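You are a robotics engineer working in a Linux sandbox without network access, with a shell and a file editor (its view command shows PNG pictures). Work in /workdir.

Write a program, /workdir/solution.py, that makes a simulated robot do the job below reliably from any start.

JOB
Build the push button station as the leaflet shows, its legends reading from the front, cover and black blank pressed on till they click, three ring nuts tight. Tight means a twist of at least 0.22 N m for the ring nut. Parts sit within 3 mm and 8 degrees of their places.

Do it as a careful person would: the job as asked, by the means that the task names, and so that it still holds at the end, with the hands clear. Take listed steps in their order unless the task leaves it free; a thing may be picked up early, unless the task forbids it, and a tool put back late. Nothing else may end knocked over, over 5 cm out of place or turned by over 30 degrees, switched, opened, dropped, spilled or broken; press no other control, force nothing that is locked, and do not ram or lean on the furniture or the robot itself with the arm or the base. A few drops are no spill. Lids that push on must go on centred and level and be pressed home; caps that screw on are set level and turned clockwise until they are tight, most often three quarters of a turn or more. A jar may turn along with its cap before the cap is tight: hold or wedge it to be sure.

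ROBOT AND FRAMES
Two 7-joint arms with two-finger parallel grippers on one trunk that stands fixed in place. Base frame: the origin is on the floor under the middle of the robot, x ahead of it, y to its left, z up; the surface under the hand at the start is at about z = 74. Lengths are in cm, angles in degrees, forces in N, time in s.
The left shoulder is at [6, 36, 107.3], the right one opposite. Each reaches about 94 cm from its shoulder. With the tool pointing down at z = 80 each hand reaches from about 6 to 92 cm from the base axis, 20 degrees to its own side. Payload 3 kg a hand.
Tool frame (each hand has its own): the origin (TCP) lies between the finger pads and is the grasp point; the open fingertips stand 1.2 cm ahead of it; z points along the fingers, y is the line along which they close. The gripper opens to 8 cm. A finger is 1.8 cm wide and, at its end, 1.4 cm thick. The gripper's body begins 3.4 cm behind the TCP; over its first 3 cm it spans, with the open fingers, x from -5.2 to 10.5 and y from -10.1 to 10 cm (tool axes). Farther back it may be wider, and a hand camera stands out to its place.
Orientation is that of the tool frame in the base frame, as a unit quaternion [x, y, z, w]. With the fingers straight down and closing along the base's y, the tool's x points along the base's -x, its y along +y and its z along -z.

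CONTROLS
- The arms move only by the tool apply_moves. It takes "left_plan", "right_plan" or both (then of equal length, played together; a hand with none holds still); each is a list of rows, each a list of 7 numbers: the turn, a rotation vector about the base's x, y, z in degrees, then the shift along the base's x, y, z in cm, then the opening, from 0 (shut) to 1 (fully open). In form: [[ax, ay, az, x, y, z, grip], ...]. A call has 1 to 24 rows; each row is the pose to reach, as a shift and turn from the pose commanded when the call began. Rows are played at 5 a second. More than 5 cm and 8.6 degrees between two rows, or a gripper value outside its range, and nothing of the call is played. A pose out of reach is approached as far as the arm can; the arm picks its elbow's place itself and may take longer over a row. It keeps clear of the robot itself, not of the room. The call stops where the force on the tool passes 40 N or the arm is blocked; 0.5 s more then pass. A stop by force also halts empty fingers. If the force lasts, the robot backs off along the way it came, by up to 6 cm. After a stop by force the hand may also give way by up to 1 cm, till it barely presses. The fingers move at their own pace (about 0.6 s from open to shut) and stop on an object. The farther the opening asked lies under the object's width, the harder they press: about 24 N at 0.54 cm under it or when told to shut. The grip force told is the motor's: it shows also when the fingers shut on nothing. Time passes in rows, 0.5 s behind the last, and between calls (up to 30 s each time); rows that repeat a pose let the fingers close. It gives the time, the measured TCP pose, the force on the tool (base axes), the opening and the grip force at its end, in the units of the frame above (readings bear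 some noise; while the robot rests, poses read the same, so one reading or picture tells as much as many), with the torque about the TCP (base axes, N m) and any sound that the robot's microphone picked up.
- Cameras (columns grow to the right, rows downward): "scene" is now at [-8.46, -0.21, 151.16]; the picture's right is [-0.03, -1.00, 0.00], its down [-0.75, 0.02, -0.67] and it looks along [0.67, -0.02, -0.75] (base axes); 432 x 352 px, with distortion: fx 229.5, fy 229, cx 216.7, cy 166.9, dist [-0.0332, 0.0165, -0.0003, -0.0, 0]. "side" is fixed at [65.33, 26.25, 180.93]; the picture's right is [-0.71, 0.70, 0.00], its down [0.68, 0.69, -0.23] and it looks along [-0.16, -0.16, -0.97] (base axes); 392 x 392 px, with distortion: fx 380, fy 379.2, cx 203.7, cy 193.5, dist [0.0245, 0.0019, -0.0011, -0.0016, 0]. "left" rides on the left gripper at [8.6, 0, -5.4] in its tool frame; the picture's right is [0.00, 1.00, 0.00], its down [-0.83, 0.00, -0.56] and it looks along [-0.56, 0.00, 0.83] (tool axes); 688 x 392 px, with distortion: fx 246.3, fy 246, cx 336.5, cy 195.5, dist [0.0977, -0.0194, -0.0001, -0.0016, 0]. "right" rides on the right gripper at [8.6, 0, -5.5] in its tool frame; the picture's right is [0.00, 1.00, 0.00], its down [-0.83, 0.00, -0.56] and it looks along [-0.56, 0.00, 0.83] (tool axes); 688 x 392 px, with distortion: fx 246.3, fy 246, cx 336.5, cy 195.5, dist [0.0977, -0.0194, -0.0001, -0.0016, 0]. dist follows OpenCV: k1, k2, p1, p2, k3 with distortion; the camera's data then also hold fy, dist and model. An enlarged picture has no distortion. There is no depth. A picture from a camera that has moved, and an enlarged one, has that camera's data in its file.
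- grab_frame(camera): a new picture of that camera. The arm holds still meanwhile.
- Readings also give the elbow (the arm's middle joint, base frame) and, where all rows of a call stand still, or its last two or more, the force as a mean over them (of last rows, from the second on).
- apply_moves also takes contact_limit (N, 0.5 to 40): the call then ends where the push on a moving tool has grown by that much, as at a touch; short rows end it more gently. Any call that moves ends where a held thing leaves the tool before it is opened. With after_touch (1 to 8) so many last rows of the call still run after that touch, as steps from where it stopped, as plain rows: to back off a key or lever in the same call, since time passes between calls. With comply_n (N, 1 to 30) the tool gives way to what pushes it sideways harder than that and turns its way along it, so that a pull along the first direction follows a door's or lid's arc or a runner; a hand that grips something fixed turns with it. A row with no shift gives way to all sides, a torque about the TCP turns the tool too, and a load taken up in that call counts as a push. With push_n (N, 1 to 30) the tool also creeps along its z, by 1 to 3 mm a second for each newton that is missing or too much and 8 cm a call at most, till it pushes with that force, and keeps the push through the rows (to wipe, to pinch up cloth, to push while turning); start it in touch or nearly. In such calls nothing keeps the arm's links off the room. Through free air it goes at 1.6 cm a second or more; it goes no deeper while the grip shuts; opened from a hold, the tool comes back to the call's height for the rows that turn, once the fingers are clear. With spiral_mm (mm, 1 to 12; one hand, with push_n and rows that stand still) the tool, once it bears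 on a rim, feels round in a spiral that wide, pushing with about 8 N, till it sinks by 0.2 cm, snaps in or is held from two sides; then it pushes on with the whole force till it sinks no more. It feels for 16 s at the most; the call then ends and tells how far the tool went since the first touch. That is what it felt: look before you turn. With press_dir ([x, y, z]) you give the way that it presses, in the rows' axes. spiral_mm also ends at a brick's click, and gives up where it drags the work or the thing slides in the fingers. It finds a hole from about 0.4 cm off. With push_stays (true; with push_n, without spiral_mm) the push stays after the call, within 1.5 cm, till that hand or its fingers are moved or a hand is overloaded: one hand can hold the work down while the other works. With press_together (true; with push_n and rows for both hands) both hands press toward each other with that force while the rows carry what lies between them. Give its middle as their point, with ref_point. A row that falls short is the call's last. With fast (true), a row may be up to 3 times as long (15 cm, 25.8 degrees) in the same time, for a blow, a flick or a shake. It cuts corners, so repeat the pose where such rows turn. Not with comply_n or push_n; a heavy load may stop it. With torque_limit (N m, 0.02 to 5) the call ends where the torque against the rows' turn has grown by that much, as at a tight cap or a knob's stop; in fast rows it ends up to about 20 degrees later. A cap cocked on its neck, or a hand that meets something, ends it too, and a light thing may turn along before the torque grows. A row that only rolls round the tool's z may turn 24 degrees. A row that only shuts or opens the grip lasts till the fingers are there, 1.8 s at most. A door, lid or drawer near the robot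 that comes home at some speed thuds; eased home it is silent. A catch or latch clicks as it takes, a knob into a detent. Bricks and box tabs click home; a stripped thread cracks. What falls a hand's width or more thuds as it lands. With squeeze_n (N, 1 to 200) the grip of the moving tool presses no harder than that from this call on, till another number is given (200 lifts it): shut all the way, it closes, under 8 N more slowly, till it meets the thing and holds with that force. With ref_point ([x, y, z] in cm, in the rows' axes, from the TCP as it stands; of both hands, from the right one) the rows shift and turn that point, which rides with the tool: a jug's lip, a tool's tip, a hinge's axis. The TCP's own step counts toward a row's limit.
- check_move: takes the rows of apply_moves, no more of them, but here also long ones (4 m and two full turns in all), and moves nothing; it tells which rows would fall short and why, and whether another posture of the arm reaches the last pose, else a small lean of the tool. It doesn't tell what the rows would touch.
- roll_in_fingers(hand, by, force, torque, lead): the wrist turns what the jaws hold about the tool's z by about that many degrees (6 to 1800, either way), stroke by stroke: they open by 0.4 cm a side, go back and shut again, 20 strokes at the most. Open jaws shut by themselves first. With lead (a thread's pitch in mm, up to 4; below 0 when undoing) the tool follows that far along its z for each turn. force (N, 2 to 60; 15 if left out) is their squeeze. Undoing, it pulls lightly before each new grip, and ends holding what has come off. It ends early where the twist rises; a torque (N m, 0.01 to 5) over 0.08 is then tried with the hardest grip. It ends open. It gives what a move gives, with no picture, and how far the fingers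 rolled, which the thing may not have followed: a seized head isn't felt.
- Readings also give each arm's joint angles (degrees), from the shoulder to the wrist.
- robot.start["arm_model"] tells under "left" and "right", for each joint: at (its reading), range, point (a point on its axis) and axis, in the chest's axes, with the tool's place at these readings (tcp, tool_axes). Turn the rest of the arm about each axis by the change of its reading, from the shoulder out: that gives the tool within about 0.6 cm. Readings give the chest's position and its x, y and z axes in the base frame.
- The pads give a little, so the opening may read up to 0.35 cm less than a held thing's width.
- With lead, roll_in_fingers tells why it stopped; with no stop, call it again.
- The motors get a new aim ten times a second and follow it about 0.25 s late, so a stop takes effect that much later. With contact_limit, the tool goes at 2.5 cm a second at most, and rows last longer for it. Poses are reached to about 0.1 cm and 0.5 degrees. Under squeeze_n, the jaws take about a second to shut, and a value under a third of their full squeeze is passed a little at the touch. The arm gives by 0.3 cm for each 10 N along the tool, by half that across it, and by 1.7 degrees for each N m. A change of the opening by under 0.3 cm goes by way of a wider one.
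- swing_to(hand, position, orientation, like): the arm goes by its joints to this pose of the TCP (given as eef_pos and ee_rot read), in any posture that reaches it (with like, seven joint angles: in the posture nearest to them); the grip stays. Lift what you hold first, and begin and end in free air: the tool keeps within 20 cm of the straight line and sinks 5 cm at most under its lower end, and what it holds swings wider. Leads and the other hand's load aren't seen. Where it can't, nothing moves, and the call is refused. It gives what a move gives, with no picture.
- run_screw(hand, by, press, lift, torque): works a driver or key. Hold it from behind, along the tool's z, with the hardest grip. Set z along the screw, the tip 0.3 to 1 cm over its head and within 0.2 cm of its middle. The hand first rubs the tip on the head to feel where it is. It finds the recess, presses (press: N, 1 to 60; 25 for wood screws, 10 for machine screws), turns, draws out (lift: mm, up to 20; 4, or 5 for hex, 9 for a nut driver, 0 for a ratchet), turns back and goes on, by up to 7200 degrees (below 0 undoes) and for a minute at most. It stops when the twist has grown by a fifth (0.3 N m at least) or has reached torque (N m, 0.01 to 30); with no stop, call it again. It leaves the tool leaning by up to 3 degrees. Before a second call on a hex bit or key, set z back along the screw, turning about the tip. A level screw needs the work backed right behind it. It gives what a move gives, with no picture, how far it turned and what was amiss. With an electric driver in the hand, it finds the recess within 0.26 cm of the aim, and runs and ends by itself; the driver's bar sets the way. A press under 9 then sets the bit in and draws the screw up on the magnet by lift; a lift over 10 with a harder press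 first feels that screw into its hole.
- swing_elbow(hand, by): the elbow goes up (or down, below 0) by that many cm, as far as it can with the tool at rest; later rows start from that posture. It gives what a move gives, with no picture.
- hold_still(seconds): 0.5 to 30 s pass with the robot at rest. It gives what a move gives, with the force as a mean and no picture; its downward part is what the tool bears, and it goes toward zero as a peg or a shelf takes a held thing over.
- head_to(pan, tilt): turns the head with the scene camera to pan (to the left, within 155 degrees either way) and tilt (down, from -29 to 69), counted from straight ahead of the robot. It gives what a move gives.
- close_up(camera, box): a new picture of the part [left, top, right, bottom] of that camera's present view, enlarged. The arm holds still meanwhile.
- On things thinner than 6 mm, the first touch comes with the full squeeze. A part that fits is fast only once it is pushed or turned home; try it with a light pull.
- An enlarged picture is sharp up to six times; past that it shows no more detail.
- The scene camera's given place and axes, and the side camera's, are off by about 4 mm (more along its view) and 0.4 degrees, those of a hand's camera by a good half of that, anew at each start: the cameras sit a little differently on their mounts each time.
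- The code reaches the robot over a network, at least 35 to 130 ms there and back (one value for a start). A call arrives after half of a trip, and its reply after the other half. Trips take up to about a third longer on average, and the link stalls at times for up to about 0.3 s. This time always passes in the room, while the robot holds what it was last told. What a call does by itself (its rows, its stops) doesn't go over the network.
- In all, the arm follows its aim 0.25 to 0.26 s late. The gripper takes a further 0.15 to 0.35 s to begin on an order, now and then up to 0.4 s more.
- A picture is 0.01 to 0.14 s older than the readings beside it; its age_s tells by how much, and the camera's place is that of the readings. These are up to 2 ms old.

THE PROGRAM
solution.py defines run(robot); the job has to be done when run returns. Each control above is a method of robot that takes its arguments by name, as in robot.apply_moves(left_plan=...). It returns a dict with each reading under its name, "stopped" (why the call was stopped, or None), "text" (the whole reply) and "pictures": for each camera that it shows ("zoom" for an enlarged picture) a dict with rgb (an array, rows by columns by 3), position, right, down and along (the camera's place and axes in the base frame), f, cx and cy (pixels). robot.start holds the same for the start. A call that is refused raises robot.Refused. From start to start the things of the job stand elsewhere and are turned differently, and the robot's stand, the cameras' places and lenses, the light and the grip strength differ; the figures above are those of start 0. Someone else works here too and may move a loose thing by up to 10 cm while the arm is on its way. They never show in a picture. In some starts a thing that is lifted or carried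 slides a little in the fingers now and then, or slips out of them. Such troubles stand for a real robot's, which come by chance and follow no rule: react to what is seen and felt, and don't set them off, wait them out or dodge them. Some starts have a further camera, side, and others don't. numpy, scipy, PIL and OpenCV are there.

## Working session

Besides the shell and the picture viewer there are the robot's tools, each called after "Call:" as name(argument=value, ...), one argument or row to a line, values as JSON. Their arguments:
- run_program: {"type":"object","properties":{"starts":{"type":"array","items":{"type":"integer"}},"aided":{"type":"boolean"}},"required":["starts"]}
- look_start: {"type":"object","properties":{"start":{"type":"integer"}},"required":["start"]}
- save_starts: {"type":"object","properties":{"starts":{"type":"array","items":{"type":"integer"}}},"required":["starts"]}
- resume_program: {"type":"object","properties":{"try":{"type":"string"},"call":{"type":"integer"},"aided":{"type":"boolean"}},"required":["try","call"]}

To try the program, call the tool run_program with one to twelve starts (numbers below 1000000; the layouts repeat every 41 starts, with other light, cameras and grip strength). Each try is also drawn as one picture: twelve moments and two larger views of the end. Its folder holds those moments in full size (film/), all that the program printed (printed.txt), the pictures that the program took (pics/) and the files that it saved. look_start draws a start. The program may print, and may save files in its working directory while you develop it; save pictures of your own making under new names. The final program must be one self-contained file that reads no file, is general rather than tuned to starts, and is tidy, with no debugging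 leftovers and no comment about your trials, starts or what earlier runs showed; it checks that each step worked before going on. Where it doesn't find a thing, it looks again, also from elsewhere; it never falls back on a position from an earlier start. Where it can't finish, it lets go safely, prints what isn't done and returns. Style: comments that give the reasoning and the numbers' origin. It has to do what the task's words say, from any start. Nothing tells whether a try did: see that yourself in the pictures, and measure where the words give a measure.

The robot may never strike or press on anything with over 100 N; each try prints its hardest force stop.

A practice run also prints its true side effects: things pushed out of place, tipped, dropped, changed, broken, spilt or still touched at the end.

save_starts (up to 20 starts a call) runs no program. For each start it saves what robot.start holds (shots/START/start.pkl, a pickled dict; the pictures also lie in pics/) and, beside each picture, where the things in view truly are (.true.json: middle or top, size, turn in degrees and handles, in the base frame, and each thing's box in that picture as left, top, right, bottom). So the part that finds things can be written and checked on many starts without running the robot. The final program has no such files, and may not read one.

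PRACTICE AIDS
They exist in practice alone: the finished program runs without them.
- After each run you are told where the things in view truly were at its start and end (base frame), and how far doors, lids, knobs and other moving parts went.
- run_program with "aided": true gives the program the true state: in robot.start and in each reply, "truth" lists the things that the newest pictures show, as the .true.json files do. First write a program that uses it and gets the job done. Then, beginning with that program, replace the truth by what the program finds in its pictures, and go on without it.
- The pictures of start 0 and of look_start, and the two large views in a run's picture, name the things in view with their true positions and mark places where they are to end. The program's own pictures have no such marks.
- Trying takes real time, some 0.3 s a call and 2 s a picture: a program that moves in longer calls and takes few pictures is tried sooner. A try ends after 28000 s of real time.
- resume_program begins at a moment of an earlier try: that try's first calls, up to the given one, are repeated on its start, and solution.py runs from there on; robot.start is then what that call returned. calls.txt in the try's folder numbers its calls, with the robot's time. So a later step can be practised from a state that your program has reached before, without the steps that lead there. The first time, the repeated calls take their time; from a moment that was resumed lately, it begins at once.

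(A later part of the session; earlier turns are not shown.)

View /workdir/tmp/m.png

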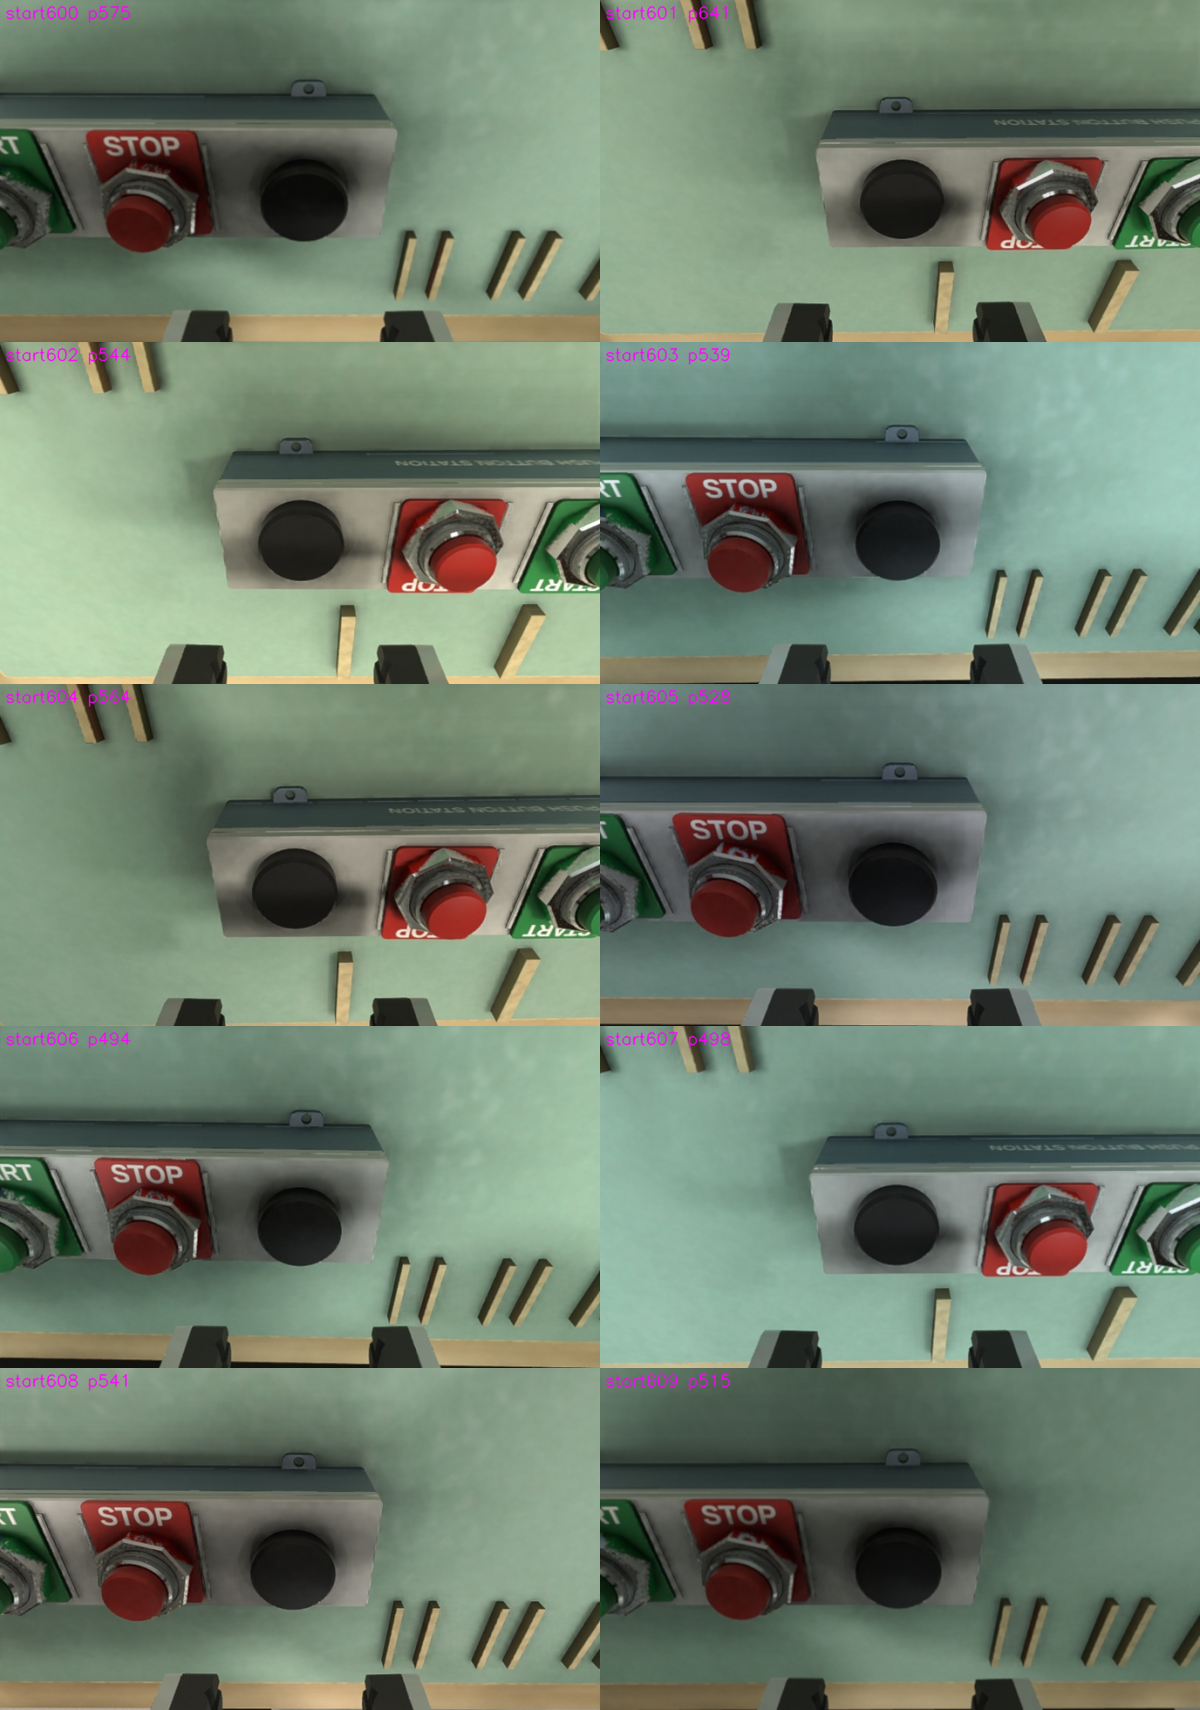

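Call:
run_program(
  starts=[615,616,617,618,619,620,621,622,623,624],
  aided=false,
)

```text
start 615: the program ran to its end; ended at 1023 s after 554 calls; force stops 0; side effects: none; picture: runs/067_start615/film.png
truly, at the start (base frame, cm): white button operator middle [72.9, 17.4, 77.8], turned -37.0 degrees; white legend plate middle [44.0, -28.0, 75.9], turned -90.0 degrees; green button operator middle [59.9, 38.2, 75.9], turned 148.0 degrees; green legend plate middle [44.0, -35.0, 75.9], turned -90.0 degrees; red button operator middle [72.6, 1.3, 77.4], turned 103.0 degrees; red legend plate middle [44.0, -21.0, 75.9], turned -90.0 degrees; station cover middle [64.8, -3.0, 76.5], turned -90.0 degrees; ring nut middle [55.0, -22.5, 75.4], turned -90.0 degrees; ring nut middle [60.4, -25.2, 75.4], turned -172.0 degrees; ring nut middle [53.7, -28.5, 75.4], turned -166.0 degrees; black hole blank middle [63.1, 17.6, 75.7], turned 47.0 degrees; station box middle [53.0, -2.0, 76.8], turned -90.0 degrees; green kit board middle [54.0, -3.0, 75.0], turned -90.0 degrees; blue work shirt middle [66.7, -52.7, 78.4]
truly, at the end (base frame, cm): white button operator middle [52.7, 6.8, 79.0], turned -92.0 degrees; white legend plate middle [53.3, 6.8, 79.9], turned -90.0 degrees; green button operator middle [52.7, 0.3, 79.0], turned 88.0 degrees; green legend plate middle [53.3, 0.3, 79.9], turned -90.0 degrees; red button operator middle [52.7, -6.2, 79.0], turned 89.0 degrees; red legend plate middle [53.3, -6.2, 79.9], turned -90.0 degrees; station cover middle [53.0, -3.0, 79.1], turned -90.0 degrees; ring nut middle [52.7, 0.3, 80.6], turned -149.0 degrees; ring nut middle [52.7, 6.8, 80.6], turned 79.0 degrees; ring nut middle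 [52.7, -6.2, 80.6], turned 120.0 degrees; black hole blank middle [52.6, -12.7, 79.9], turned -45.0 degrees
Setback: the cover slipped out of the fingers
Setback: the cover slipped out of the fingers
The station is built.

start 616: the program ran to its end; ended at 868 s after 476 calls; force stops 0; side effects: none; picture: runs/067_start616/film.png
truly, at the start (base frame, cm): white button operator middle [51.5, 36.5, 77.4], turned -93.0 degrees; white legend plate middle [39.0, -28.0, 75.9], turned -90.0 degrees; green button operator middle [48.7, 20.3, 78.3], turned -69.0 degrees; green legend plate middle [39.0, -35.0, 75.9], turned -90.0 degrees; red button operator middle [38.0, 17.2, 78.3], turned -69.0 degrees; red legend plate middle [39.0, -21.0, 75.9], turned -90.0 degrees; station cover middle [59.8, -3.0, 76.5], turned -90.0 degrees; ring nut middle [50.4, -24.1, 75.4], turned 81.0 degrees; ring nut middle [56.8, -27.6, 75.4], turned 158.0 degrees; ring nut middle [50.0, -34.9, 75.4], turned -90.0 degrees; black hole blank middle [61.9, 18.1, 75.7], turned -52.0 degrees; station box middle [48.0, -2.0, 76.8], turned -90.0 degrees; green kit board middle [49.0, -3.0, 75.0], turned -90.0 degrees; leaflet middle [88.4, 3.0, 87.3], turned -103.0 degrees
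truly, at the end (base frame, cm): white button operator middle [47.6, 6.7, 79.0], turned -91.0 degrees; white legend plate middle [48.2, 6.8, 79.9], turned -90.0 degrees; green button operator middle [47.6, 0.3, 79.0], turned -92.0 degrees; green legend plate middle [48.2, 0.3, 79.9], turned -91.0 degrees; red button operator middle [47.5, -6.3, 79.0], turned -92.0 degrees; red legend plate middle [48.2, -6.3, 79.9], turned -91.0 degrees; station cover middle [48.0, -3.0, 79.1], turned -90.0 degrees; ring nut middle [47.6, 0.3, 80.6], turned 32.0 degrees; ring nut middle [47.6, 6.7, 80.6], turned -101.0 degrees; ring nut middle [47.5, -6.3, 80.6], turned -56.0 degrees; black hole blank middle [47.5, -12.7, 79.9], turned -159.0 degrees; orange relay middle [56.9, -82.2, 77.7], turned -90.0 degrees; blue work shirt middle [61.7, -52.7, 78.4]
The station is built.

start 617: the program ran to its end; ended at 887 s after 471 calls; force stops 0; side effects: none; picture: runs/067_start617/film.png
truly, at the start (base frame, cm): white button operator middle [34.0, -9.3, 78.3], turned 158.0 degrees; white legend plate middle [39.0, -33.0, 75.9], turned -90.0 degrees; green button operator middle [37.5, 14.3, 78.3], turned 52.0 degrees; green legend plate middle [39.0, -40.0, 75.9], turned -90.0 degrees; red button operator middle [54.6, 25.1, 78.3], turned -167.0 degrees; red legend plate middle [39.0, -26.0, 75.9], turned -90.0 degrees; station cover middle [59.8, -8.0, 76.5], turned -90.0 degrees; ring nut middle [50.0, -27.5, 75.4], turned -90.0 degrees; ring nut middle [55.0, -33.7, 75.4], turned -90.0 degrees; ring nut middle [48.7, -41.1, 75.4], turned -166.0 degrees; black hole blank middle [58.7, 12.4, 75.7], turned -7.0 degrees; station box middle [48.0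, -7.0, 76.8], turned -90.0 degrees; green kit board middle [49.0, -8.0, 75.0], turned -90.0 degrees; leaflet middle [85.4, -11.4, 87.3], turned -84.0 degrees; blue work shirt middle [61.7, -57.7, 78.4]
truly, at the end (base frame, cm): white button operator middle [47.6, 1.8, 79.0], turned -90.0 degrees; white legend plate middle [48.2, 1.7, 79.9], turned -92.0 degrees; green button operator middle [47.6, -4.7, 79.0], turned -2.0 degrees; green legend plate middle [48.2, -4.7, 79.9], turned -90.0 degrees; red button operator middle [47.6, -11.2, 79.0], turned 178.0 degrees; red legend plate middle [48.2, -11.3, 79.9], turned -90.0 degrees; station cover middle [48.0, -8.0, 79.1], turned -90.0 degrees; ring nut middle [47.6, 1.8, 80.6], turned -146.0 degrees; ring nut middle [47.6, -4.7, 80.6], turned -101.0 degrees; ring nut middle [47.6, -11.2, 80.6], turned -149.0 degrees; black hole blank middle [47.6, -17.7, 79.9], turned -95.0 degrees; blue work shirt middle [61.7, -57.7, 78.4]
The station is built.

start 618: the program ran to its end; ended at 854 s after 480 calls; force stops 0; side effects: none; picture: runs/067_start618/film.png
truly, at the start (base frame, cm): white button operator middle [38.1, 13.8, 78.3], turned 2.0 degrees; white legend plate middle [44.0, -28.0, 75.9], turned -90.0 degrees; green button operator middle [74.8, 19.6, 77.4], turned 3.0 degrees; green legend plate middle [44.0, -35.0, 75.9], turned -90.0 degrees; red button operator middle [75.8, 29.8, 77.4], turned 145.0 degrees; red legend plate middle [44.0, -21.0, 75.9], turned -90.0 degrees; station cover middle [64.8, -3.0, 76.5], turned -90.0 degrees; ring nut middle [55.0, -22.5, 75.4], turned -90.0 degrees; ring nut middle [60.0, -28.7, 75.4], turned -90.0 degrees; ring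 nut middle [55.0, -34.9, 75.4], turned -90.0 degrees; black hole blank middle [65.0, 17.0, 75.7], turned -90.0 degrees; station box middle [53.0, -2.0, 76.8], turned -90.0 degrees; green kit board middle [54.0, -3.0, 75.0], turned -90.0 degrees
truly, at the end (base frame, cm): white button operator middle [52.6, 6.8, 79.0], turned -92.0 degrees; white legend plate middle [53.1, 6.8, 79.9], turned -90.0 degrees; green button operator middle [52.5, 0.3, 79.0], turned -2.0 degrees; green legend plate middle [53.1, 0.3, 79.9], turned -90.0 degrees; red button operator middle [52.5, -6.2, 79.0], turned 88.0 degrees; red legend plate middle [53.1, -6.2, 79.9], turned -90.0 degrees; station cover middle [52.9, -3.0, 79.1], turned -90.0 degrees; ring nut middle [52.5, -6.2, 80.6], turned 168.0 degrees; ring nut middle [52.5, 0.3, 80.6], turned -102.0 degrees; ring nut middle [52.6, 6.8, 80.6], turned 31.0 degrees; black hole blank middle [52.5, -12.7, 79.9], turned 124.0 degrees
Setback: a finger met something on the way to the white nut
The station is built.

start 619: the program ran to its end; ended at 832 s after 477 calls; force stops 0; side effects: none; picture: runs/067_start619/film.png
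truly, at the start (base frame, cm): white button operator middle [41.9, 25.6, 78.3], turned 163.0 degrees; white legend plate middle [44.0, -23.0, 75.9], turned -90.0 degrees; green button operator middle [39.0, 33.7, 78.3], turned -31.0 degrees; green legend plate middle [44.0, -30.0, 75.9], turned -90.0 degrees; red button operator middle [56.4, 25.3, 78.3], turned 151.0 degrees; red legend plate middle [44.0, -16.0, 75.9], turned -90.0 degrees; station cover middle [64.8, 2.0, 76.5], turned -90.0 degrees; ring nut middle [53.8, -15.9, 75.4], turned 14.0 degrees; ring nut middle [60.0, -23.7, 75.4], turned -90.0 degrees; ring nut middle [55.0, -29.9, 75.4], turned -90.0 degrees; black hole blank middle [63.2, 20.1, 75.7], turned -4.0 degrees; station box middle [53.0, 3.0, 76.8], turned -90.0 degrees; green kit board middle [54.0, 2.0, 75.0], turned -90.0 degrees; leaflet middle [88.3, 2.7, 87.3], turned -75.0 degrees; blue work shirt middle [66.7, -47.7, 78.4]
truly, at the end (base frame, cm): white button operator middle [52.7, 11.7, 79.0], turned 179.0 degrees; white legend plate middle [53.3, 11.8, 79.9], turned -90.0 degrees; green button operator middle [52.7, 5.3, 79.0], turned -91.0 degrees; green legend plate middle [53.3, 5.3, 79.9], turned -90.0 degrees; red button operator middle [52.6, -1.2, 79.0], turned 88.0 degrees; red legend plate middle [53.2, -1.2, 79.9], turned -91.0 degrees; station cover middle [53.0, 2.0, 79.1], turned -90.0 degrees; ring nut middle [52.6, -1.2, 80.6], turned -102.0 degrees; ring nut middle [52.7, 5.3, 80.6], turned -102.0 degrees; ring nut middle [52.7, 11.7, 80.6], turned -57.0 degrees; black hole blank middle [52.6, -7.7, 79.9], turned 92.0 degrees; orange relay middle [61.9, -77.2, 77.7], turned -90.0 degrees
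The station is built.

start 620: the program ran to its end; ended at 833 s after 475 calls; force stops 0; side effects: none; picture: runs/067_start620/film.png
truly, at the start (base frame, cm): white button operator middle [35.8, 10.7, 77.4], turned -94.0 degrees; white legend plate middle [44.0, -23.0, 75.9], turned -90.0 degrees; green button operator middle [39.3, 35.6, 78.3], turned -164.0 degrees; green legend plate middle [44.0, -30.0, 75.9], turned -90.0 degrees; red button operator middle [48.4, 24.9, 78.3], turned -90.0 degrees; red legend plate middle [44.0, -16.0, 75.9], turned -90.0 degrees; station cover middle [65.4, -0.1, 76.5], turned 80.0 degrees; ring nut middle [55.0, -17.5, 75.4], turned -90.0 degrees; ring nut middle [60.0, -23.7, 75.4], turned -90.0 degrees; ring nut middle [55.0, -29.9, 75.4], turned -90.0 degrees; black hole blank middle [66.4, 20.5, 75.7], turned -136.0 degrees; station box middle [53.0, 3.0, 76.8], turned -90.0 degrees; green kit board middle [54.0, 2.0, 75.0], turned -90.0 degrees
truly, at the end (base frame, cm): white button operator middle [52.7, 11.8, 79.0], turned -1.0 degrees; white legend plate middle [53.2, 11.9, 79.9], turned -90.0 degrees; green button operator middle [52.7, 5.4, 79.0], turned 90.0 degrees; green legend plate middle [53.2, 5.4, 79.9], turned -90.0 degrees; red button operator middle [52.6, -1.1, 79.0], turned -92.0 degrees; red legend plate middle [53.2, -1.1, 79.9], turned -90.0 degrees; station cover middle [53.0, 2.1, 79.1], turned -90.0 degrees; ring nut middle [52.6, -1.1, 80.6], turned 167.0 degrees; ring nut middle [52.7, 5.4, 80.6], turned -99.0 degrees; ring nut middle [52.7, 11.8, 80.6], turned -56.0 degrees; black hole blank middle [52.6, -7.6, 79.9], turned -92.0 degrees; orange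 relay middle [61.9, -77.2, 77.7], turned -90.0 degrees
The station is built.

start 621: the program ran to its end; ended at 865 s after 480 calls; force stops 0; side effects: none; picture: runs/067_start621/film.png
truly, at the start (base frame, cm): white button operator middle [30.1, 12.1, 78.3], turned -76.0 degrees; white legend plate middle [34.0, -38.0, 75.9], turned -90.0 degrees; green button operator middle [29.5, 18.3, 78.3], turned 120.0 degrees; green legend plate middle [34.0, -45.0, 75.9], turned -90.0 degrees; red button operator middle [64.8, -12.5, 77.4], turned -97.0 degrees; red legend plate middle [34.0, -31.0, 75.9], turned -90.0 degrees; station cover middle [54.8, -13.0, 76.5], turned -90.0 degrees; ring nut middle [45.0, -32.5, 75.4], turned -90.0 degrees; ring nut middle [50.0, -38.7, 75.4], turned -90.0 degrees; ring nut middle [43.9, -40.8, 75.4], turned -85.0 degrees; black hole blank middle [55.0, 7.0, 75.7], turned -90.0 degrees; leaflet middle [82.4, -14.1, 87.3], turned -102.0 degrees; green kit board middle [44.0, -13.0, 75.0], turned -90.0 degrees; station box middle [43.0, -12.0, 76.8], turned -90.0 degrees; blue work shirt middle [56.7, -62.7, 78.4]
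truly, at the end (base frame, cm): white button operator middle [42.5, -3.3, 79.0], turned 178.0 degrees; white legend plate middle [43.0, -3.3, 79.9], turned -90.0 degrees; green button operator middle [42.5, -9.8, 79.0], turned 89.0 degrees; green legend plate middle [43.1, -9.8, 79.9], turned -89.0 degrees; red button operator middle [42.4, -16.3, 79.0], turned -92.0 degrees; red legend plate middle [43.0, -16.3, 79.9], turned -90.0 degrees; station cover middle [42.8, -13.0, 79.1], turned -90.0 degrees; ring nut middle [42.4, -16.3, 80.6], turned 167.0 degrees; ring nut middle [42.5, -3.3, 80.6], turned -102.0 degrees; ring nut middle [42.5, -9.8, 80.6], turned -147.0 degrees; black hole blank middle [42.4, -22.8, 79.9], turned -168.0 degrees; blue work shirt middle [56.7, -62.7, 78.4]
The station is built.

start 622: the program ran to its end; ended at 800 s after 453 calls; force stops 0; side effects: none; picture: runs/067_start622/film.png
truly, at the start (base frame, cm): white button operator middle [42.3, 16.4, 78.3], turned -107.0 degrees; white legend plate middle [39.0, -43.0, 75.9], turned -90.0 degrees; green button operator middle [40.3, -9.8, 78.3], turned -154.0 degrees; green legend plate middle [39.0, -50.0, 75.9], turned -90.0 degrees; red button operator middle [44.5, 1.5, 78.3], turned 57.0 degrees; red legend plate middle [39.0, -36.0, 75.9], turned -90.0 degrees; station cover middle [59.8, -18.0, 76.5], turned -90.0 degrees; ring nut middle [50.0, -37.5, 75.4], turned -90.0 degrees; ring nut middle [55.0, -43.7, 75.4], turned -90.0 degrees; ring nut middle [51.8, -50.6, 75.4], turned -69.0 degrees; black hole blank middle [60.0, 2.0, 75.7], turned -90.0 degrees; station box middle [48.0, -17.0, 76.8], turned -90.0 degrees; green kit board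 middle [49.0, -18.0, 75.0], turned -90.0 degrees; leaflet middle [78.5, -5.5, 87.3], turned -92.0 degrees; blue work shirt middle [61.7, -67.7, 78.4]
truly, at the end (base frame, cm): white button operator middle [47.6, -8.2, 79.0], turned 179.0 degrees; white legend plate middle [48.3, -8.2, 79.9], turned -90.0 degrees; green button operator middle [47.6, -14.7, 79.0], turned 178.0 degrees; green legend plate middle [48.2, -14.7, 79.9], turned -91.0 degrees; red button operator middle [47.5, -21.1, 79.0], turned 0.0 degrees; red legend plate middle [48.1, -21.2, 79.9], turned -91.0 degrees; station cover middle [48.0, -17.9, 79.1], turned -90.0 degrees; ring nut middle [47.6, -8.2, 80.6], turned 168.0 degrees; ring nut middle [47.6, -14.7, 80.6], turned -147.0 degrees; ring nut middle [47.5, -21.1, 80.6], turned -56.0 degrees; black hole blank middle [47.5, -27.7, 79.9], turned -162.0 degrees; blue work shirt middle [61.7, -67.7, 78.4]
The station is built.

start 623: the program ran to its end; ended at 1006 s after 535 calls; force stops 0; side effects: none; picture: runs/067_start623/film.png
truly, at the start (base frame, cm): white button operator middle [35.8, -9.9, 77.4], turned 12.0 degrees; white legend plate middle [44.0, -33.0, 75.9], turned -90.0 degrees; green button operator middle [69.4, 31.9, 77.4], turned 66.0 degrees; green legend plate middle [44.0, -40.0, 75.9], turned -90.0 degrees; red button operator middle [43.5, 7.9, 78.3], turned -96.0 degrees; red legend plate middle [44.0, -26.0, 75.9], turned -90.0 degrees; station cover middle [65.7, -7.7, 76.5], turned -78.0 degrees; ring nut middle [55.0, -27.5, 75.4], turned -90.0 degrees; ring nut middle [59.2, -33.0, 75.4], turned 77.0 degrees; ring nut middle [55.0, -39.9, 75.4], turned -90.0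 degrees; black hole blank middle [65.0, 12.0, 75.7], turned -90.0 degrees; station box middle [53.0, -7.0, 76.8], turned -90.0 degrees; green kit board middle [54.0, -8.0, 75.0], turned -90.0 degrees; blue work shirt middle [66.7, -57.7, 78.4]
truly, at the end (base frame, cm): white button operator middle [52.7, 1.9, 79.0], turned 90.0 degrees; white legend plate middle [53.3, 1.8, 79.9], turned -91.0 degrees; green button operator middle [52.7, -4.6, 79.0], turned 90.0 degrees; green legend plate middle [53.2, -4.7, 79.9], turned -91.0 degrees; red button operator middle [52.6, -11.1, 79.0], turned 179.0 degrees; red legend plate middle [53.2, -11.2, 79.9], turned -91.0 degrees; station cover middle [53.0, -7.9, 79.1], turned -90.0 degrees; ring nut middle [52.7, 1.9, 80.6], turned -146.0 degrees; ring nut middle [52.6, -11.1, 80.6], turned 77.0 degrees; ring nut middle [52.7, -4.6, 80.6], turned -57.0 degrees; black hole blank middle [52.5, -17.7, 79.9], turned 169.0 degrees
Setback: the green operator slipped out of the fingers
Setback: the white plate slipped out of the fingers
The station is built.

start 624: the program ran to its end; ended at 1176 s after 598 calls; force stops 0; side effects: none; picture: runs/067_start624/film.png
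truly, at the start (base frame, cm): white button operator middle [32.2, -18.1, 78.3], turned 85.0 degrees; white legend plate middle [34.0, -43.0, 75.9], turned -90.0 degrees; green button operator middle [65.4, 14.6, 75.9], turned -123.0 degrees; green legend plate middle [34.0, -50.0, 75.9], turned -90.0 degrees; red button operator middle [35.5, 14.1, 78.3], turned 166.0 degrees; red legend plate middle [34.0, -36.0, 75.9], turned -90.0 degrees; station cover middle [54.8, -18.0, 76.5], turned -90.0 degrees; ring nut middle [45.0, -37.5, 75.4], turned -90.0 degrees; ring nut middle [50.0, -43.7, 75.4], turned -90.0 degrees; ring nut middle [45.0, -49.9, 75.4], turned -90.0 degrees; black hole blank middle [55.0, 2.0, 75.7], turned -90.0 degrees; leaflet middle [74.0, -31.0, 87.3], turned -93.0 degrees; station box middle [43.0, -17.0, 76.8], turned -90.0 degrees; green kit board middle [44.0, -18.0, 75.0], turned -90.0 degrees; blue work shirt middle [56.7, -67.7, 78.4]
truly, at the end (base frame, cm): white button operator middle [42.5, -8.3, 79.0], turned 0.0 degrees; white legend plate middle [43.1, -8.3, 79.9], turned -90.0 degrees; green button operator middle [42.4, -14.7, 79.0], turned -1.0 degrees; green legend plate middle [43.0, -14.8, 79.9], turned -90.0 degrees; red button operator middle [42.4, -21.3, 79.0], turned 89.0 degrees; red legend plate middle [43.0, -21.3, 79.9], turned -90.0 degrees; station cover middle [42.9, -18.0, 79.1], turned -90.0 degrees; ring nut middle [42.4, -14.7, 80.6], turned 168.0 degrees; ring nut middle [42.4, -21.3, 80.6], turned -147.0 degrees; ring nut middle [42.5, -8.3, 80.6], turned -145.0 degrees; black hole blank middle [42.4, -27.8, 79.9], turned 50.0 degrees; blue work shirt middle [56.7, -67.7, 78.4]
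Setback: the green operator slipped out of the fingers
Setback: the green operator has slid in the fingers
Setback: the blank slipped out of the fingers
The station is built.
```

Call:
run_program(
  starts=[625,626,627,628,629,630,631,632,633,634],
  aided=false,
)

```text
start 625: the program ran to its end; ended at 1001 s after 550 calls; force stops 0; side effects: none; picture: runs/068_start625/film.png
truly, at the start (base frame, cm): white button operator middle [41.8, 19.0, 78.3], turned -180.0 degrees; white legend plate middle [44.0, -33.0, 75.9], turned -90.0 degrees; green button operator middle [65.1, 33.8, 77.4], turned 92.0 degrees; green legend plate middle [44.0, -40.0, 75.9], turned -90.0 degrees; red button operator middle [41.8, -11.1, 78.3], turned -138.0 degrees; red legend plate middle [44.0, -26.0, 75.9], turned -90.0 degrees; station cover middle [64.8, -8.0, 76.5], turned -90.0 degrees; ring nut middle [55.0, -27.5, 75.4], turned -90.0 degrees; ring nut middle [60.0, -33.7, 75.4], turned -90.0 degrees; ring nut middle [53.5, -38.4, 75.4], turned 145.0 degrees; black hole blank middle [63.0, 12.2, 75.7], turned 26.0 degrees; station box middle [53.0, -7.0, 76.8], turned -90.0 degrees; green kit board middle [54.0, -8.0, 75.0], turned -90.0 degrees; leaflet middle [86.0, -8.0, 87.3], turned -91.0 degrees
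truly, at the end (base frame, cm): white button operator middle [52.5, 1.7, 79.0], turned 88.0 degrees; white legend plate middle [53.1, 1.7, 79.9], turned -90.0 degrees; green button operator middle [52.5, -4.8, 79.0], turned 90.0 degrees; green legend plate middle [53.1, -4.8, 79.9], turned -89.0 degrees; red button operator middle [52.5, -11.2, 79.0], turned 179.0 degrees; red legend plate middle [53.1, -11.2, 79.9], turned -89.0 degrees; station cover middle [52.9, -8.0, 79.1], turned -90.0 degrees; ring nut middle [52.5, -4.8, 80.6], turned -146.0 degrees; ring nut middle [52.5, 1.7, 80.6], turned -104.0 degrees; ring nut middle [52.5, -11.2, 80.6], turned 122.0 degrees; black hole blank middle [52.5, -17.8, 79.9], turned -79.0 degrees
Setback: the green nut slipped out of the fingers
The station is built.

start 626: the program ran to its end; ended at 1034 s after 551 calls; force stops 0; side effects: none; picture: runs/068_start626/film.png
truly, at the start (base frame, cm): white button operator middle [36.8, 16.2, 78.3], turned -47.0 degrees; white legend plate middle [39.0, -33.0, 75.9], turned -90.0 degrees; green button operator middle [37.7, 9.4, 78.3], turned 125.0 degrees; green legend plate middle [39.0, -40.0, 75.9], turned -90.0 degrees; red button operator middle [62.5, 22.7, 78.3], turned 36.0 degrees; red legend plate middle [39.0, -26.0, 75.9], turned -90.0 degrees; station cover middle [59.8, -8.0, 76.5], turned -90.0 degrees; ring nut middle [50.0, -27.5, 75.4], turned -90.0 degrees; ring nut middle [55.0, -33.7, 75.4], turned -90.0 degrees; ring nut middle [50.0, -39.9, 75.4], turned -90.0 degrees; black hole blank middle [58.9, 13.5, 75.7], turned 140.0 degrees; station box middle [48.0, -7.0, 76.8], turned -90.0 degrees; green kit board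 middle [49.0, -8.0, 75.0], turned -90.0 degrees; leaflet middle [77.4, 2.7, 87.3], turned -87.0 degrees
truly, at the end (base frame, cm): white button operator middle [47.6, 1.7, 79.0], turned 178.0 degrees; white legend plate middle [48.2, 1.7, 79.9], turned -90.0 degrees; green button operator middle [47.6, -4.8, 79.0], turned 89.0 degrees; green legend plate middle [48.2, -4.8, 79.9], turned -91.0 degrees; red button operator middle [47.6, -11.3, 79.0], turned -2.0 degrees; red legend plate middle [48.2, -11.3, 79.9], turned -90.0 degrees; station cover middle [48.0, -8.0, 79.1], turned -90.0 degrees; ring nut middle [47.6, 1.7, 80.6], turned -103.0 degrees; ring nut middle [47.6, -11.3, 80.6], turned -148.0 degrees; ring nut middle [47.6, -4.8, 80.6], turned -148.0 degrees; black hole blank middle [47.6, -17.8, 79.9], turned 44.0 degrees; blue work shirt middle [61.7, -57.7, 78.4]
Setback: the red operator has slid in the fingers
Setback: the red operator slipped out of the fingers
Setback: the fingers shut to 0.0 cm on the white nut
The station is built.

start 627: the program ran to its end; ended at 916 s after 499 calls; force stops 0; side effects: none; picture: runs/068_start627/film.png
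truly, at the start (base frame, cm): white button operator middle [57.8, 29.8, 78.3], turned -97.0 degrees; white legend plate middle [34.0, -23.0, 75.9], turned -90.0 degrees; green button operator middle [40.3, 35.5, 78.3], turned 140.0 degrees; green legend plate middle [34.0, -30.0, 75.9], turned -90.0 degrees; red button operator middle [35.8, -8.4, 78.3], turned 21.0 degrees; red legend plate middle [34.0, -16.0, 75.9], turned -90.0 degrees; station cover middle [54.8, 2.0, 76.5], turned -90.0 degrees; ring nut middle [43.3, -16.2, 75.4], turned -30.0 degrees; ring nut middle [50.0, -23.7, 75.4], turned -90.0 degrees; ring nut middle [45.0, -29.9, 75.4], turned -90.0 degrees; black hole blank middle [55.0, 22.0, 75.7], turned -90.0 degrees; leaflet middle [76.3, 12.9, 87.3], turned -95.0 degrees; blue work shirt middle [56.7, -47.7, 78.4]; station box middle [43.0, 3.0, 76.8], turned -90.0 degrees; green kit board middle [44.0, 2.0, 75.0], turned -90.0 degrees
truly, at the end (base frame, cm): white button operator middle [42.6, 11.8, 79.0], turned -2.0 degrees; white legend plate middle [43.2, 11.8, 79.9], turned -90.0 degrees; green button operator middle [42.6, 5.3, 79.0], turned -2.0 degrees; green legend plate middle [43.2, 5.3, 79.9], turned -90.0 degrees; red button operator middle [42.6, -1.2, 79.0], turned 88.0 degrees; red legend plate middle [43.2, -1.2, 79.9], turned -91.0 degrees; station cover middle [43.0, 2.0, 79.1], turned -90.0 degrees; ring nut middle [42.6, -1.2, 80.6], turned -147.0 degrees; ring nut middle [42.6, 5.3, 80.6], turned -13.0 degrees; ring nut middle [42.6, 11.8, 80.6], turned -56.0 degrees; black hole blank middle [42.6, -7.7, 79.9], turned 164.0 degrees; orange relay middle [51.9, -77.2, 77.7], turned -90.0 degrees; blue topped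 relay middle [51.9, -83.8, 77.7], turned -90.0 degrees; blue work shirt middle [56.7, -47.7, 78.4]; grey timer middle [58.5, -77.2, 77.9], turned -90.0 degrees
The station is built.

start 628: the program ran to its end; ended at 900 s after 475 calls; force stops 0; side effects: none; picture: runs/068_start628/film.png
truly, at the start (base frame, cm): white button operator middle [49.9, 33.7, 78.3], turned 20.0 degrees; white legend plate middle [44.0, -23.0, 75.9], turned -90.0 degrees; green button operator middle [41.0, 26.2, 78.3], turned 64.0 degrees; green legend plate middle [44.0, -30.0, 75.9], turned -90.0 degrees; red button operator middle [58.1, 36.8, 78.3], turned 162.0 degrees; red legend plate middle [44.0, -16.0, 75.9], turned -90.0 degrees; station cover middle [64.8, 2.0, 76.5], turned -90.0 degrees; ring nut middle [55.0, -17.5, 75.4], turned -90.0 degrees; ring nut middle [60.0, -23.7, 75.4], turned -90.0 degrees; ring nut middle [55.0, -29.9, 75.4], turned -90.0 degrees; black hole blank middle [65.1, 20.7, 75.7], turned -143.0 degrees; station box middle [53.0, 3.0, 76.8], turned -90.0 degrees; green kit board middle [54.0, 2.0, 75.0], turned -90.0 degrees; leaflet middle [82.7, -2.0, 87.3], turned -92.0 degrees; blue work shirt middle [66.7, -47.7, 78.4]
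truly, at the end (base frame, cm): white button operator middle [52.6, 11.7, 79.0], turned 88.0 degrees; white legend plate middle [53.1, 11.7, 79.9], turned -90.0 degrees; green button operator middle [52.5, 5.3, 79.0], turned 89.0 degrees; green legend plate middle [53.1, 5.2, 79.9], turned -89.0 degrees; red button operator middle [52.6, -1.3, 79.0], turned 88.0 degrees; red legend plate middle [53.1, -1.3, 79.9], turned -90.0 degrees; station cover middle [53.0, 2.0, 79.1], turned -90.0 degrees; ring nut middle [52.6, -1.3, 80.6], turned 167.0 degrees; ring nut middle [52.6, 11.7, 80.6], turned -12.0 degrees; ring nut middle [52.5, 5.3, 80.6], turned -146.0 degrees; black hole blank middle [52.6, -7.8, 79.9], turned -105.0 degrees; orange relay middle [61.9, -77.2, 77.7], turned -90.0 degrees
Setback: the green plate slipped out of the fingers
The station is built.

start 629: the program ran to its end; ended at 911 s after 481 calls; force stops 0; side effects: none; picture: runs/068_start629/film.png
truly, at the start (base frame, cm): white button operator middle [64.3, 23.2, 78.3], turned 53.0 degrees; white legend plate middle [39.0, -33.0, 75.9], turned -90.0 degrees; green button operator middle [52.5, 17.6, 78.3], turned 78.0 degrees; green legend plate middle [39.0, -40.0, 75.9], turned -90.0 degrees; red button operator middle [40.0, -10.5, 78.3], turned 77.0 degrees; red legend plate middle [39.0, -26.0, 75.9], turned -90.0 degrees; station cover middle [60.8, -11.8, 76.5], turned -109.0 degrees; ring nut middle [50.0, -27.5, 75.4], turned -90.0 degrees; ring nut middle [55.0, -33.7, 75.4], turned -90.0 degrees; ring nut middle [50.0, -39.9, 75.4], turned -90.0 degrees; black hole blank middle [60.0, 12.0, 75.7], turned -90.0 degrees; station box middle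 [48.0, -7.0, 76.8], turned -90.0 degrees; green kit board middle [49.0, -8.0, 75.0], turned -90.0 degrees
truly, at the end (base frame, cm): white button operator middle [47.6, 1.8, 79.0], turned 88.0 degrees; white legend plate middle [48.2, 1.9, 79.9], turned -89.0 degrees; green button operator middle [47.6, -4.6, 79.0], turned 89.0 degrees; green legend plate middle [48.2, -4.6, 79.9], turned -91.0 degrees; red button operator middle [47.6, -11.1, 79.0], turned 88.0 degrees; red legend plate middle [48.2, -11.1, 79.9], turned -90.0 degrees; station cover middle [48.0, -7.9, 79.1], turned -90.0 degrees; ring nut middle [47.6, 1.8, 80.6], turned -147.0 degrees; ring nut middle [47.6, -4.6, 80.6], turned -102.0 degrees; ring nut middle [47.6, -11.1, 80.6], turned 169.0 degrees; black hole blank middle [47.6, -17.7, 79.9], turned 163.0 degrees; blue work shirt middle [61.7, -57.7, 78.4]
The station is built.

start 630: the program ran to its end; ended at 945 s after 500 calls; force stops 0; side effects: none; picture: runs/068_start630/film.png
truly, at the start (base frame, cm): white button operator middle [33.0, 16.0, 78.3], turned 102.0 degrees; white legend plate middle [34.0, -28.0, 75.9], turned -90.0 degrees; green button operator middle [49.8, 39.0, 77.4], turned 168.0 degrees; green legend plate middle [34.0, -35.0, 75.9], turned -90.0 degrees; red button operator middle [58.0, 23.3, 78.3], turned 91.0 degrees; red legend plate middle [34.0, -21.0, 75.9], turned -90.0 degrees; station cover middle [54.8, -3.0, 76.5], turned -90.0 degrees; ring nut middle [46.9, -22.1, 75.4], turned -175.0 degrees; ring nut middle [50.0, -28.7, 75.4], turned -90.0 degrees; ring nut middle [46.9, -35.2, 75.4], turned -26.0 degrees; black hole blank middle [55.0, 17.0, 75.7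], turned -90.0 degrees; station box middle [43.0, -2.0, 76.8], turned -90.0 degrees; green kit board middle [44.0, -3.0, 75.0], turned -90.0 degrees; leaflet middle [82.9, 8.8, 87.3], turned -81.0 degrees; blue work shirt middle [56.7, -52.7, 78.4]
truly, at the end (base frame, cm): white button operator middle [42.6, 6.7, 79.0], turned 88.0 degrees; white legend plate middle [43.1, 6.7, 79.9], turned -90.0 degrees; green button operator middle [42.5, 0.2, 79.0], turned 88.0 degrees; green legend plate middle [43.1, 0.2, 79.9], turned -90.0 degrees; red button operator middle [42.5, -6.3, 79.0], turned 88.0 degrees; red legend plate middle [43.1, -6.3, 79.9], turned -90.0 degrees; station cover middle [43.0, -3.0, 79.1], turned -90.0 degrees; ring nut middle [42.5, 0.2, 80.6], turned 120.0 degrees; ring nut middle [42.6, 6.7, 80.6], turned -55.0 degrees; ring nut middle [42.5, -6.3, 80.6], turned -13.0 degrees; black hole blank middle [42.6, -12.8, 79.9], turned 168.0 degrees; blue work shirt middle [56.7, -52.7, 78.4]; orange relay middle [51.9, -82.2, 77.7], turned -90.0 degrees; blue topped relay middle [51.9, -88.8, 77.7], turned -90.0 degrees; grey timer middle [58.5, -82.2, 77.9], turned -90.0 degrees
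Setback: the white operator is hidden, or no longer where it was
Setback: the white operator slipped out of the fingers
The station is built.

start 631: the program ran to its end; ended at 977 s after 505 calls; force stops 0; side effects: none; picture: runs/068_start631/film.png
truly, at the start (base frame, cm): white button operator middle [64.1, 11.7, 77.3], turned 56.0 degrees; white legend plate middle [34.0, -43.0, 75.9], turned -90.0 degrees; green button operator middle [42.6, 12.6, 78.3], turned -122.0 degrees; green legend plate middle [34.0, -50.0, 75.9], turned -90.0 degrees; red button operator middle [69.2, 10.5, 77.4], turned -37.0 degrees; red legend plate middle [34.0, -36.0, 75.9], turned -90.0 degrees; station cover middle [54.8, -18.0, 76.5], turned -90.0 degrees; ring nut middle [45.0, -37.5, 75.4], turned -90.0 degrees; ring nut middle [51.2, -40.4, 75.4], turned 27.0 degrees; ring nut middle [44.6, -47.4, 75.4], turned -41.0 degrees; black hole blank middle [55.0, 2.0, 75.7], turned -90.0 degrees; station box middle [43.0, -17.0, 76.8], turned -90.0 degrees; green kit board middle [44.0, -18.0, 75.0], turned -90.0 degrees; leaflet middle [76.5, -18.0, 87.3], turned -89.0 degrees
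truly, at the end (base frame, cm): white button operator middle [42.6, -8.3, 79.0], turned -92.0 degrees; white legend plate middle [43.2, -8.3, 79.9], turned -91.0 degrees; green button operator middle [42.6, -14.8, 79.0], turned -92.0 degrees; green legend plate middle [43.2, -14.8, 79.9], turned -90.0 degrees; red button operator middle [42.5, -21.3, 79.0], turned -92.0 degrees; red legend plate middle [43.1, -21.3, 79.9], turned -90.0 degrees; station cover middle [43.0, -18.0, 79.1], turned -90.0 degrees; ring nut middle [42.6, -8.3, 80.6], turned 166.0 degrees; ring nut middle [42.6, -14.8, 80.6], turned -58.0 degrees; ring nut middle [42.5, -21.3, 80.6], turned -102.0 degrees; black hole blank middle [42.5, -27.8, 79.9], turned 55.0 degrees; blue work shirt middle [56.7, -67.7, 78.4]
Setback: the blank slipped out of the fingers
The station is built.

start 632: the program ran to its end; ended at 888 s after 466 calls; force stops 0; side effects: none; picture: runs/068_start632/film.png
truly, at the start (base frame, cm): white button operator middle [35.2, 31.8, 78.3], turned 10.0 degrees; white legend plate middle [34.0, -28.0, 75.9], turned -90.0 degrees; green button operator middle [26.5, 17.9, 78.0], turned 129.0 degrees; green legend plate middle [34.0, -35.0, 75.9], turned -90.0 degrees; red button operator middle [34.7, 22.9, 78.3], turned 34.0 degrees; red legend plate middle [34.0, -21.0, 75.9], turned -90.0 degrees; station cover middle [54.8, -3.0, 76.5], turned -90.0 degrees; ring nut middle [46.9, -21.0, 75.4], turned -6.0 degrees; ring nut middle [50.0, -28.7, 75.4], turned -90.0 degrees; ring nut middle [45.0, -34.9, 75.4], turned -90.0 degrees; black hole blank middle [53.4, 14.3, 75.7], turned 163.0 degrees; leaflet middle [77.7, 2.1, 87.3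], turned -99.0 degrees; station box middle [43.0, -2.0, 76.8], turned -90.0 degrees; green kit board middle [44.0, -3.0, 75.0], turned -90.0 degrees
truly, at the end (base frame, cm): white button operator middle [42.6, 6.8, 79.0], turned 88.0 degrees; white legend plate middle [43.2, 6.8, 79.9], turned -90.0 degrees; green button operator middle [42.6, 0.3, 79.0], turned 88.0 degrees; green legend plate middle [43.2, 0.3, 79.9], turned -90.0 degrees; red button operator middle [42.6, -6.2, 79.0], turned -1.0 degrees; red legend plate middle [43.2, -6.2, 79.9], turned -89.0 degrees; station cover middle [43.0, -3.0, 79.1], turned -90.0 degrees; ring nut middle [42.6, 0.3, 80.6], turned -105.0 degrees; ring nut middle [42.6, 6.8, 80.6], turned -12.0 degrees; ring nut middle [42.6, -6.2, 80.6], turned -57.0 degrees; black hole blank middle [42.6, -12.7, 79.9], turned 99.0 degrees; blue work shirt middle [56.7, -52.7, 78.4]; orange relay middle [51.9, -82.2, 77.7], turned -90.0 degrees; blue topped relay middle [51.9, -88.8, 77.7], turned -90.0 degrees; grey timer middle [58.5, -82.2, 77.9], turned -90.0 degrees
The station is built.

start 633: the program ran to its end; ended at 842 s after 464 calls; force stops 0; side effects: none; picture: runs/068_start633/film.png
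truly, at the start (base frame, cm): white button operator middle [40.1, 2.2, 77.4], turned 13.0 degrees; white legend plate middle [49.0, -43.0, 75.9], turned -90.0 degrees; green button operator middle [80.6, -9.3, 77.4], turned 0.0 degrees; green legend plate middle [49.0, -50.0, 75.9], turned -90.0 degrees; red button operator middle [49.9, 2.3, 78.3], turned 57.0 degrees; red legend plate middle [49.0, -36.0, 75.9], turned -90.0 degrees; station cover middle [70.0, -28.9, 76.2], turned -73.0 degrees; ring nut middle [60.0, -37.5, 75.4], turned -90.0 degrees; ring nut middle [65.0, -43.7, 75.4], turned -90.0 degrees; ring nut middle [58.7, -47.3, 75.4], turned -136.0 degrees; black hole blank middle [70.0, 2.0, 75.7], turned -90.0 degrees; station box middle [58.0, -17.0, 76.8], turned -90.0 degrees; green kit board middle [59.0, -18.0, 75.0], turned -90.0 degrees; blue work shirt middle [71.7, -67.7, 78.4]
truly, at the end (base frame, cm): white button operator middle [57.7, -8.2, 79.0], turned 0.0 degrees; white legend plate middle [58.3, -8.2, 79.9], turned -90.0 degrees; green button operator middle [57.6, -14.8, 79.0], turned -1.0 degrees; green legend plate middle [58.2, -14.7, 79.9], turned -90.0 degrees; red button operator middle [57.6, -21.2, 79.0], turned -1.0 degrees; red legend plate middle [58.2, -21.2, 79.9], turned -90.0 degrees; station cover middle [58.0, -18.0, 79.1], turned -90.0 degrees; ring nut middle [57.7, -8.2, 80.6], turned 170.0 degrees; ring nut middle [57.6, -14.8, 80.6], turned -103.0 degrees; ring nut middle [57.6, -21.2, 80.6], turned 167.0 degrees; black hole blank middle [57.6, -27.7, 79.9], turned -170.0 degrees
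Setback: the green operator is hidden, or no longer where it was
The station is built.

start 634: the program ran to its end; ended at 951 s after 519 calls; force stops 0; side effects: none; picture: runs/068_start634/film.png
truly, at the start (base frame, cm): white button operator middle [67.0, 14.1, 75.9], turned -171.0 degrees; white legend plate middle [34.0, -33.0, 75.9], turned -90.0 degrees; green button operator middle [34.6, 1.6, 78.3], turned 61.0 degrees; green legend plate middle [34.0, -40.0, 75.9], turned -90.0 degrees; red button operator middle [62.6, -9.5, 77.4], turned -114.0 degrees; red legend plate middle [34.0, -26.0, 75.9], turned -90.0 degrees; station cover middle [54.8, -8.0, 76.5], turned -90.0 degrees; ring nut middle [45.0, -27.5, 75.4], turned -90.0 degrees; ring nut middle [51.1, -30.9, 75.4], turned -139.0 degrees; ring nut middle [45.0, -39.9, 75.4], turned -90.0 degrees; black hole blank middle [53.6, 12.3, 75.7], turned -137.0 degrees; leaflet middle [81.1, -17.1, 87.3], turned -98.0 degrees; station box middle [43.0, -7.0, 76.8], turned -90.0 degrees; green kit board middle [44.0, -8.0, 75.0], turned -90.0 degrees; blue work shirt middle [56.7, -57.7, 78.4]
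truly, at the end (base frame, cm): white button operator middle [42.5, 1.8, 79.0], turned 0.0 degrees; white legend plate middle [43.2, 1.8, 79.9], turned -90.0 degrees; green button operator middle [42.6, -4.7, 79.0], turned -1.0 degrees; green legend plate middle [43.2, -4.7, 79.9], turned -90.0 degrees; red button operator middle [42.6, -11.2, 79.0], turned -90.0 degrees; red legend plate middle [43.2, -11.2, 79.9], turned -91.0 degrees; station cover middle [43.0, -8.0, 79.1], turned -90.0 degrees; ring nut middle [42.6, -4.7, 80.6], turned -148.0 degrees; ring nut middle [42.5, 1.8, 80.6], turned -13.0 degrees; ring nut middle [42.6, -11.2, 80.6], turned -57.0 degrees; black hole blank middle [42.6, -17.7, 79.9], turned 126.0 degrees; blue work shirt middle [56.7, -57.7, 78.4]; orange relay middle [51.9, -87.2, 77.7], turned -90.0 degrees
The station is built.
```

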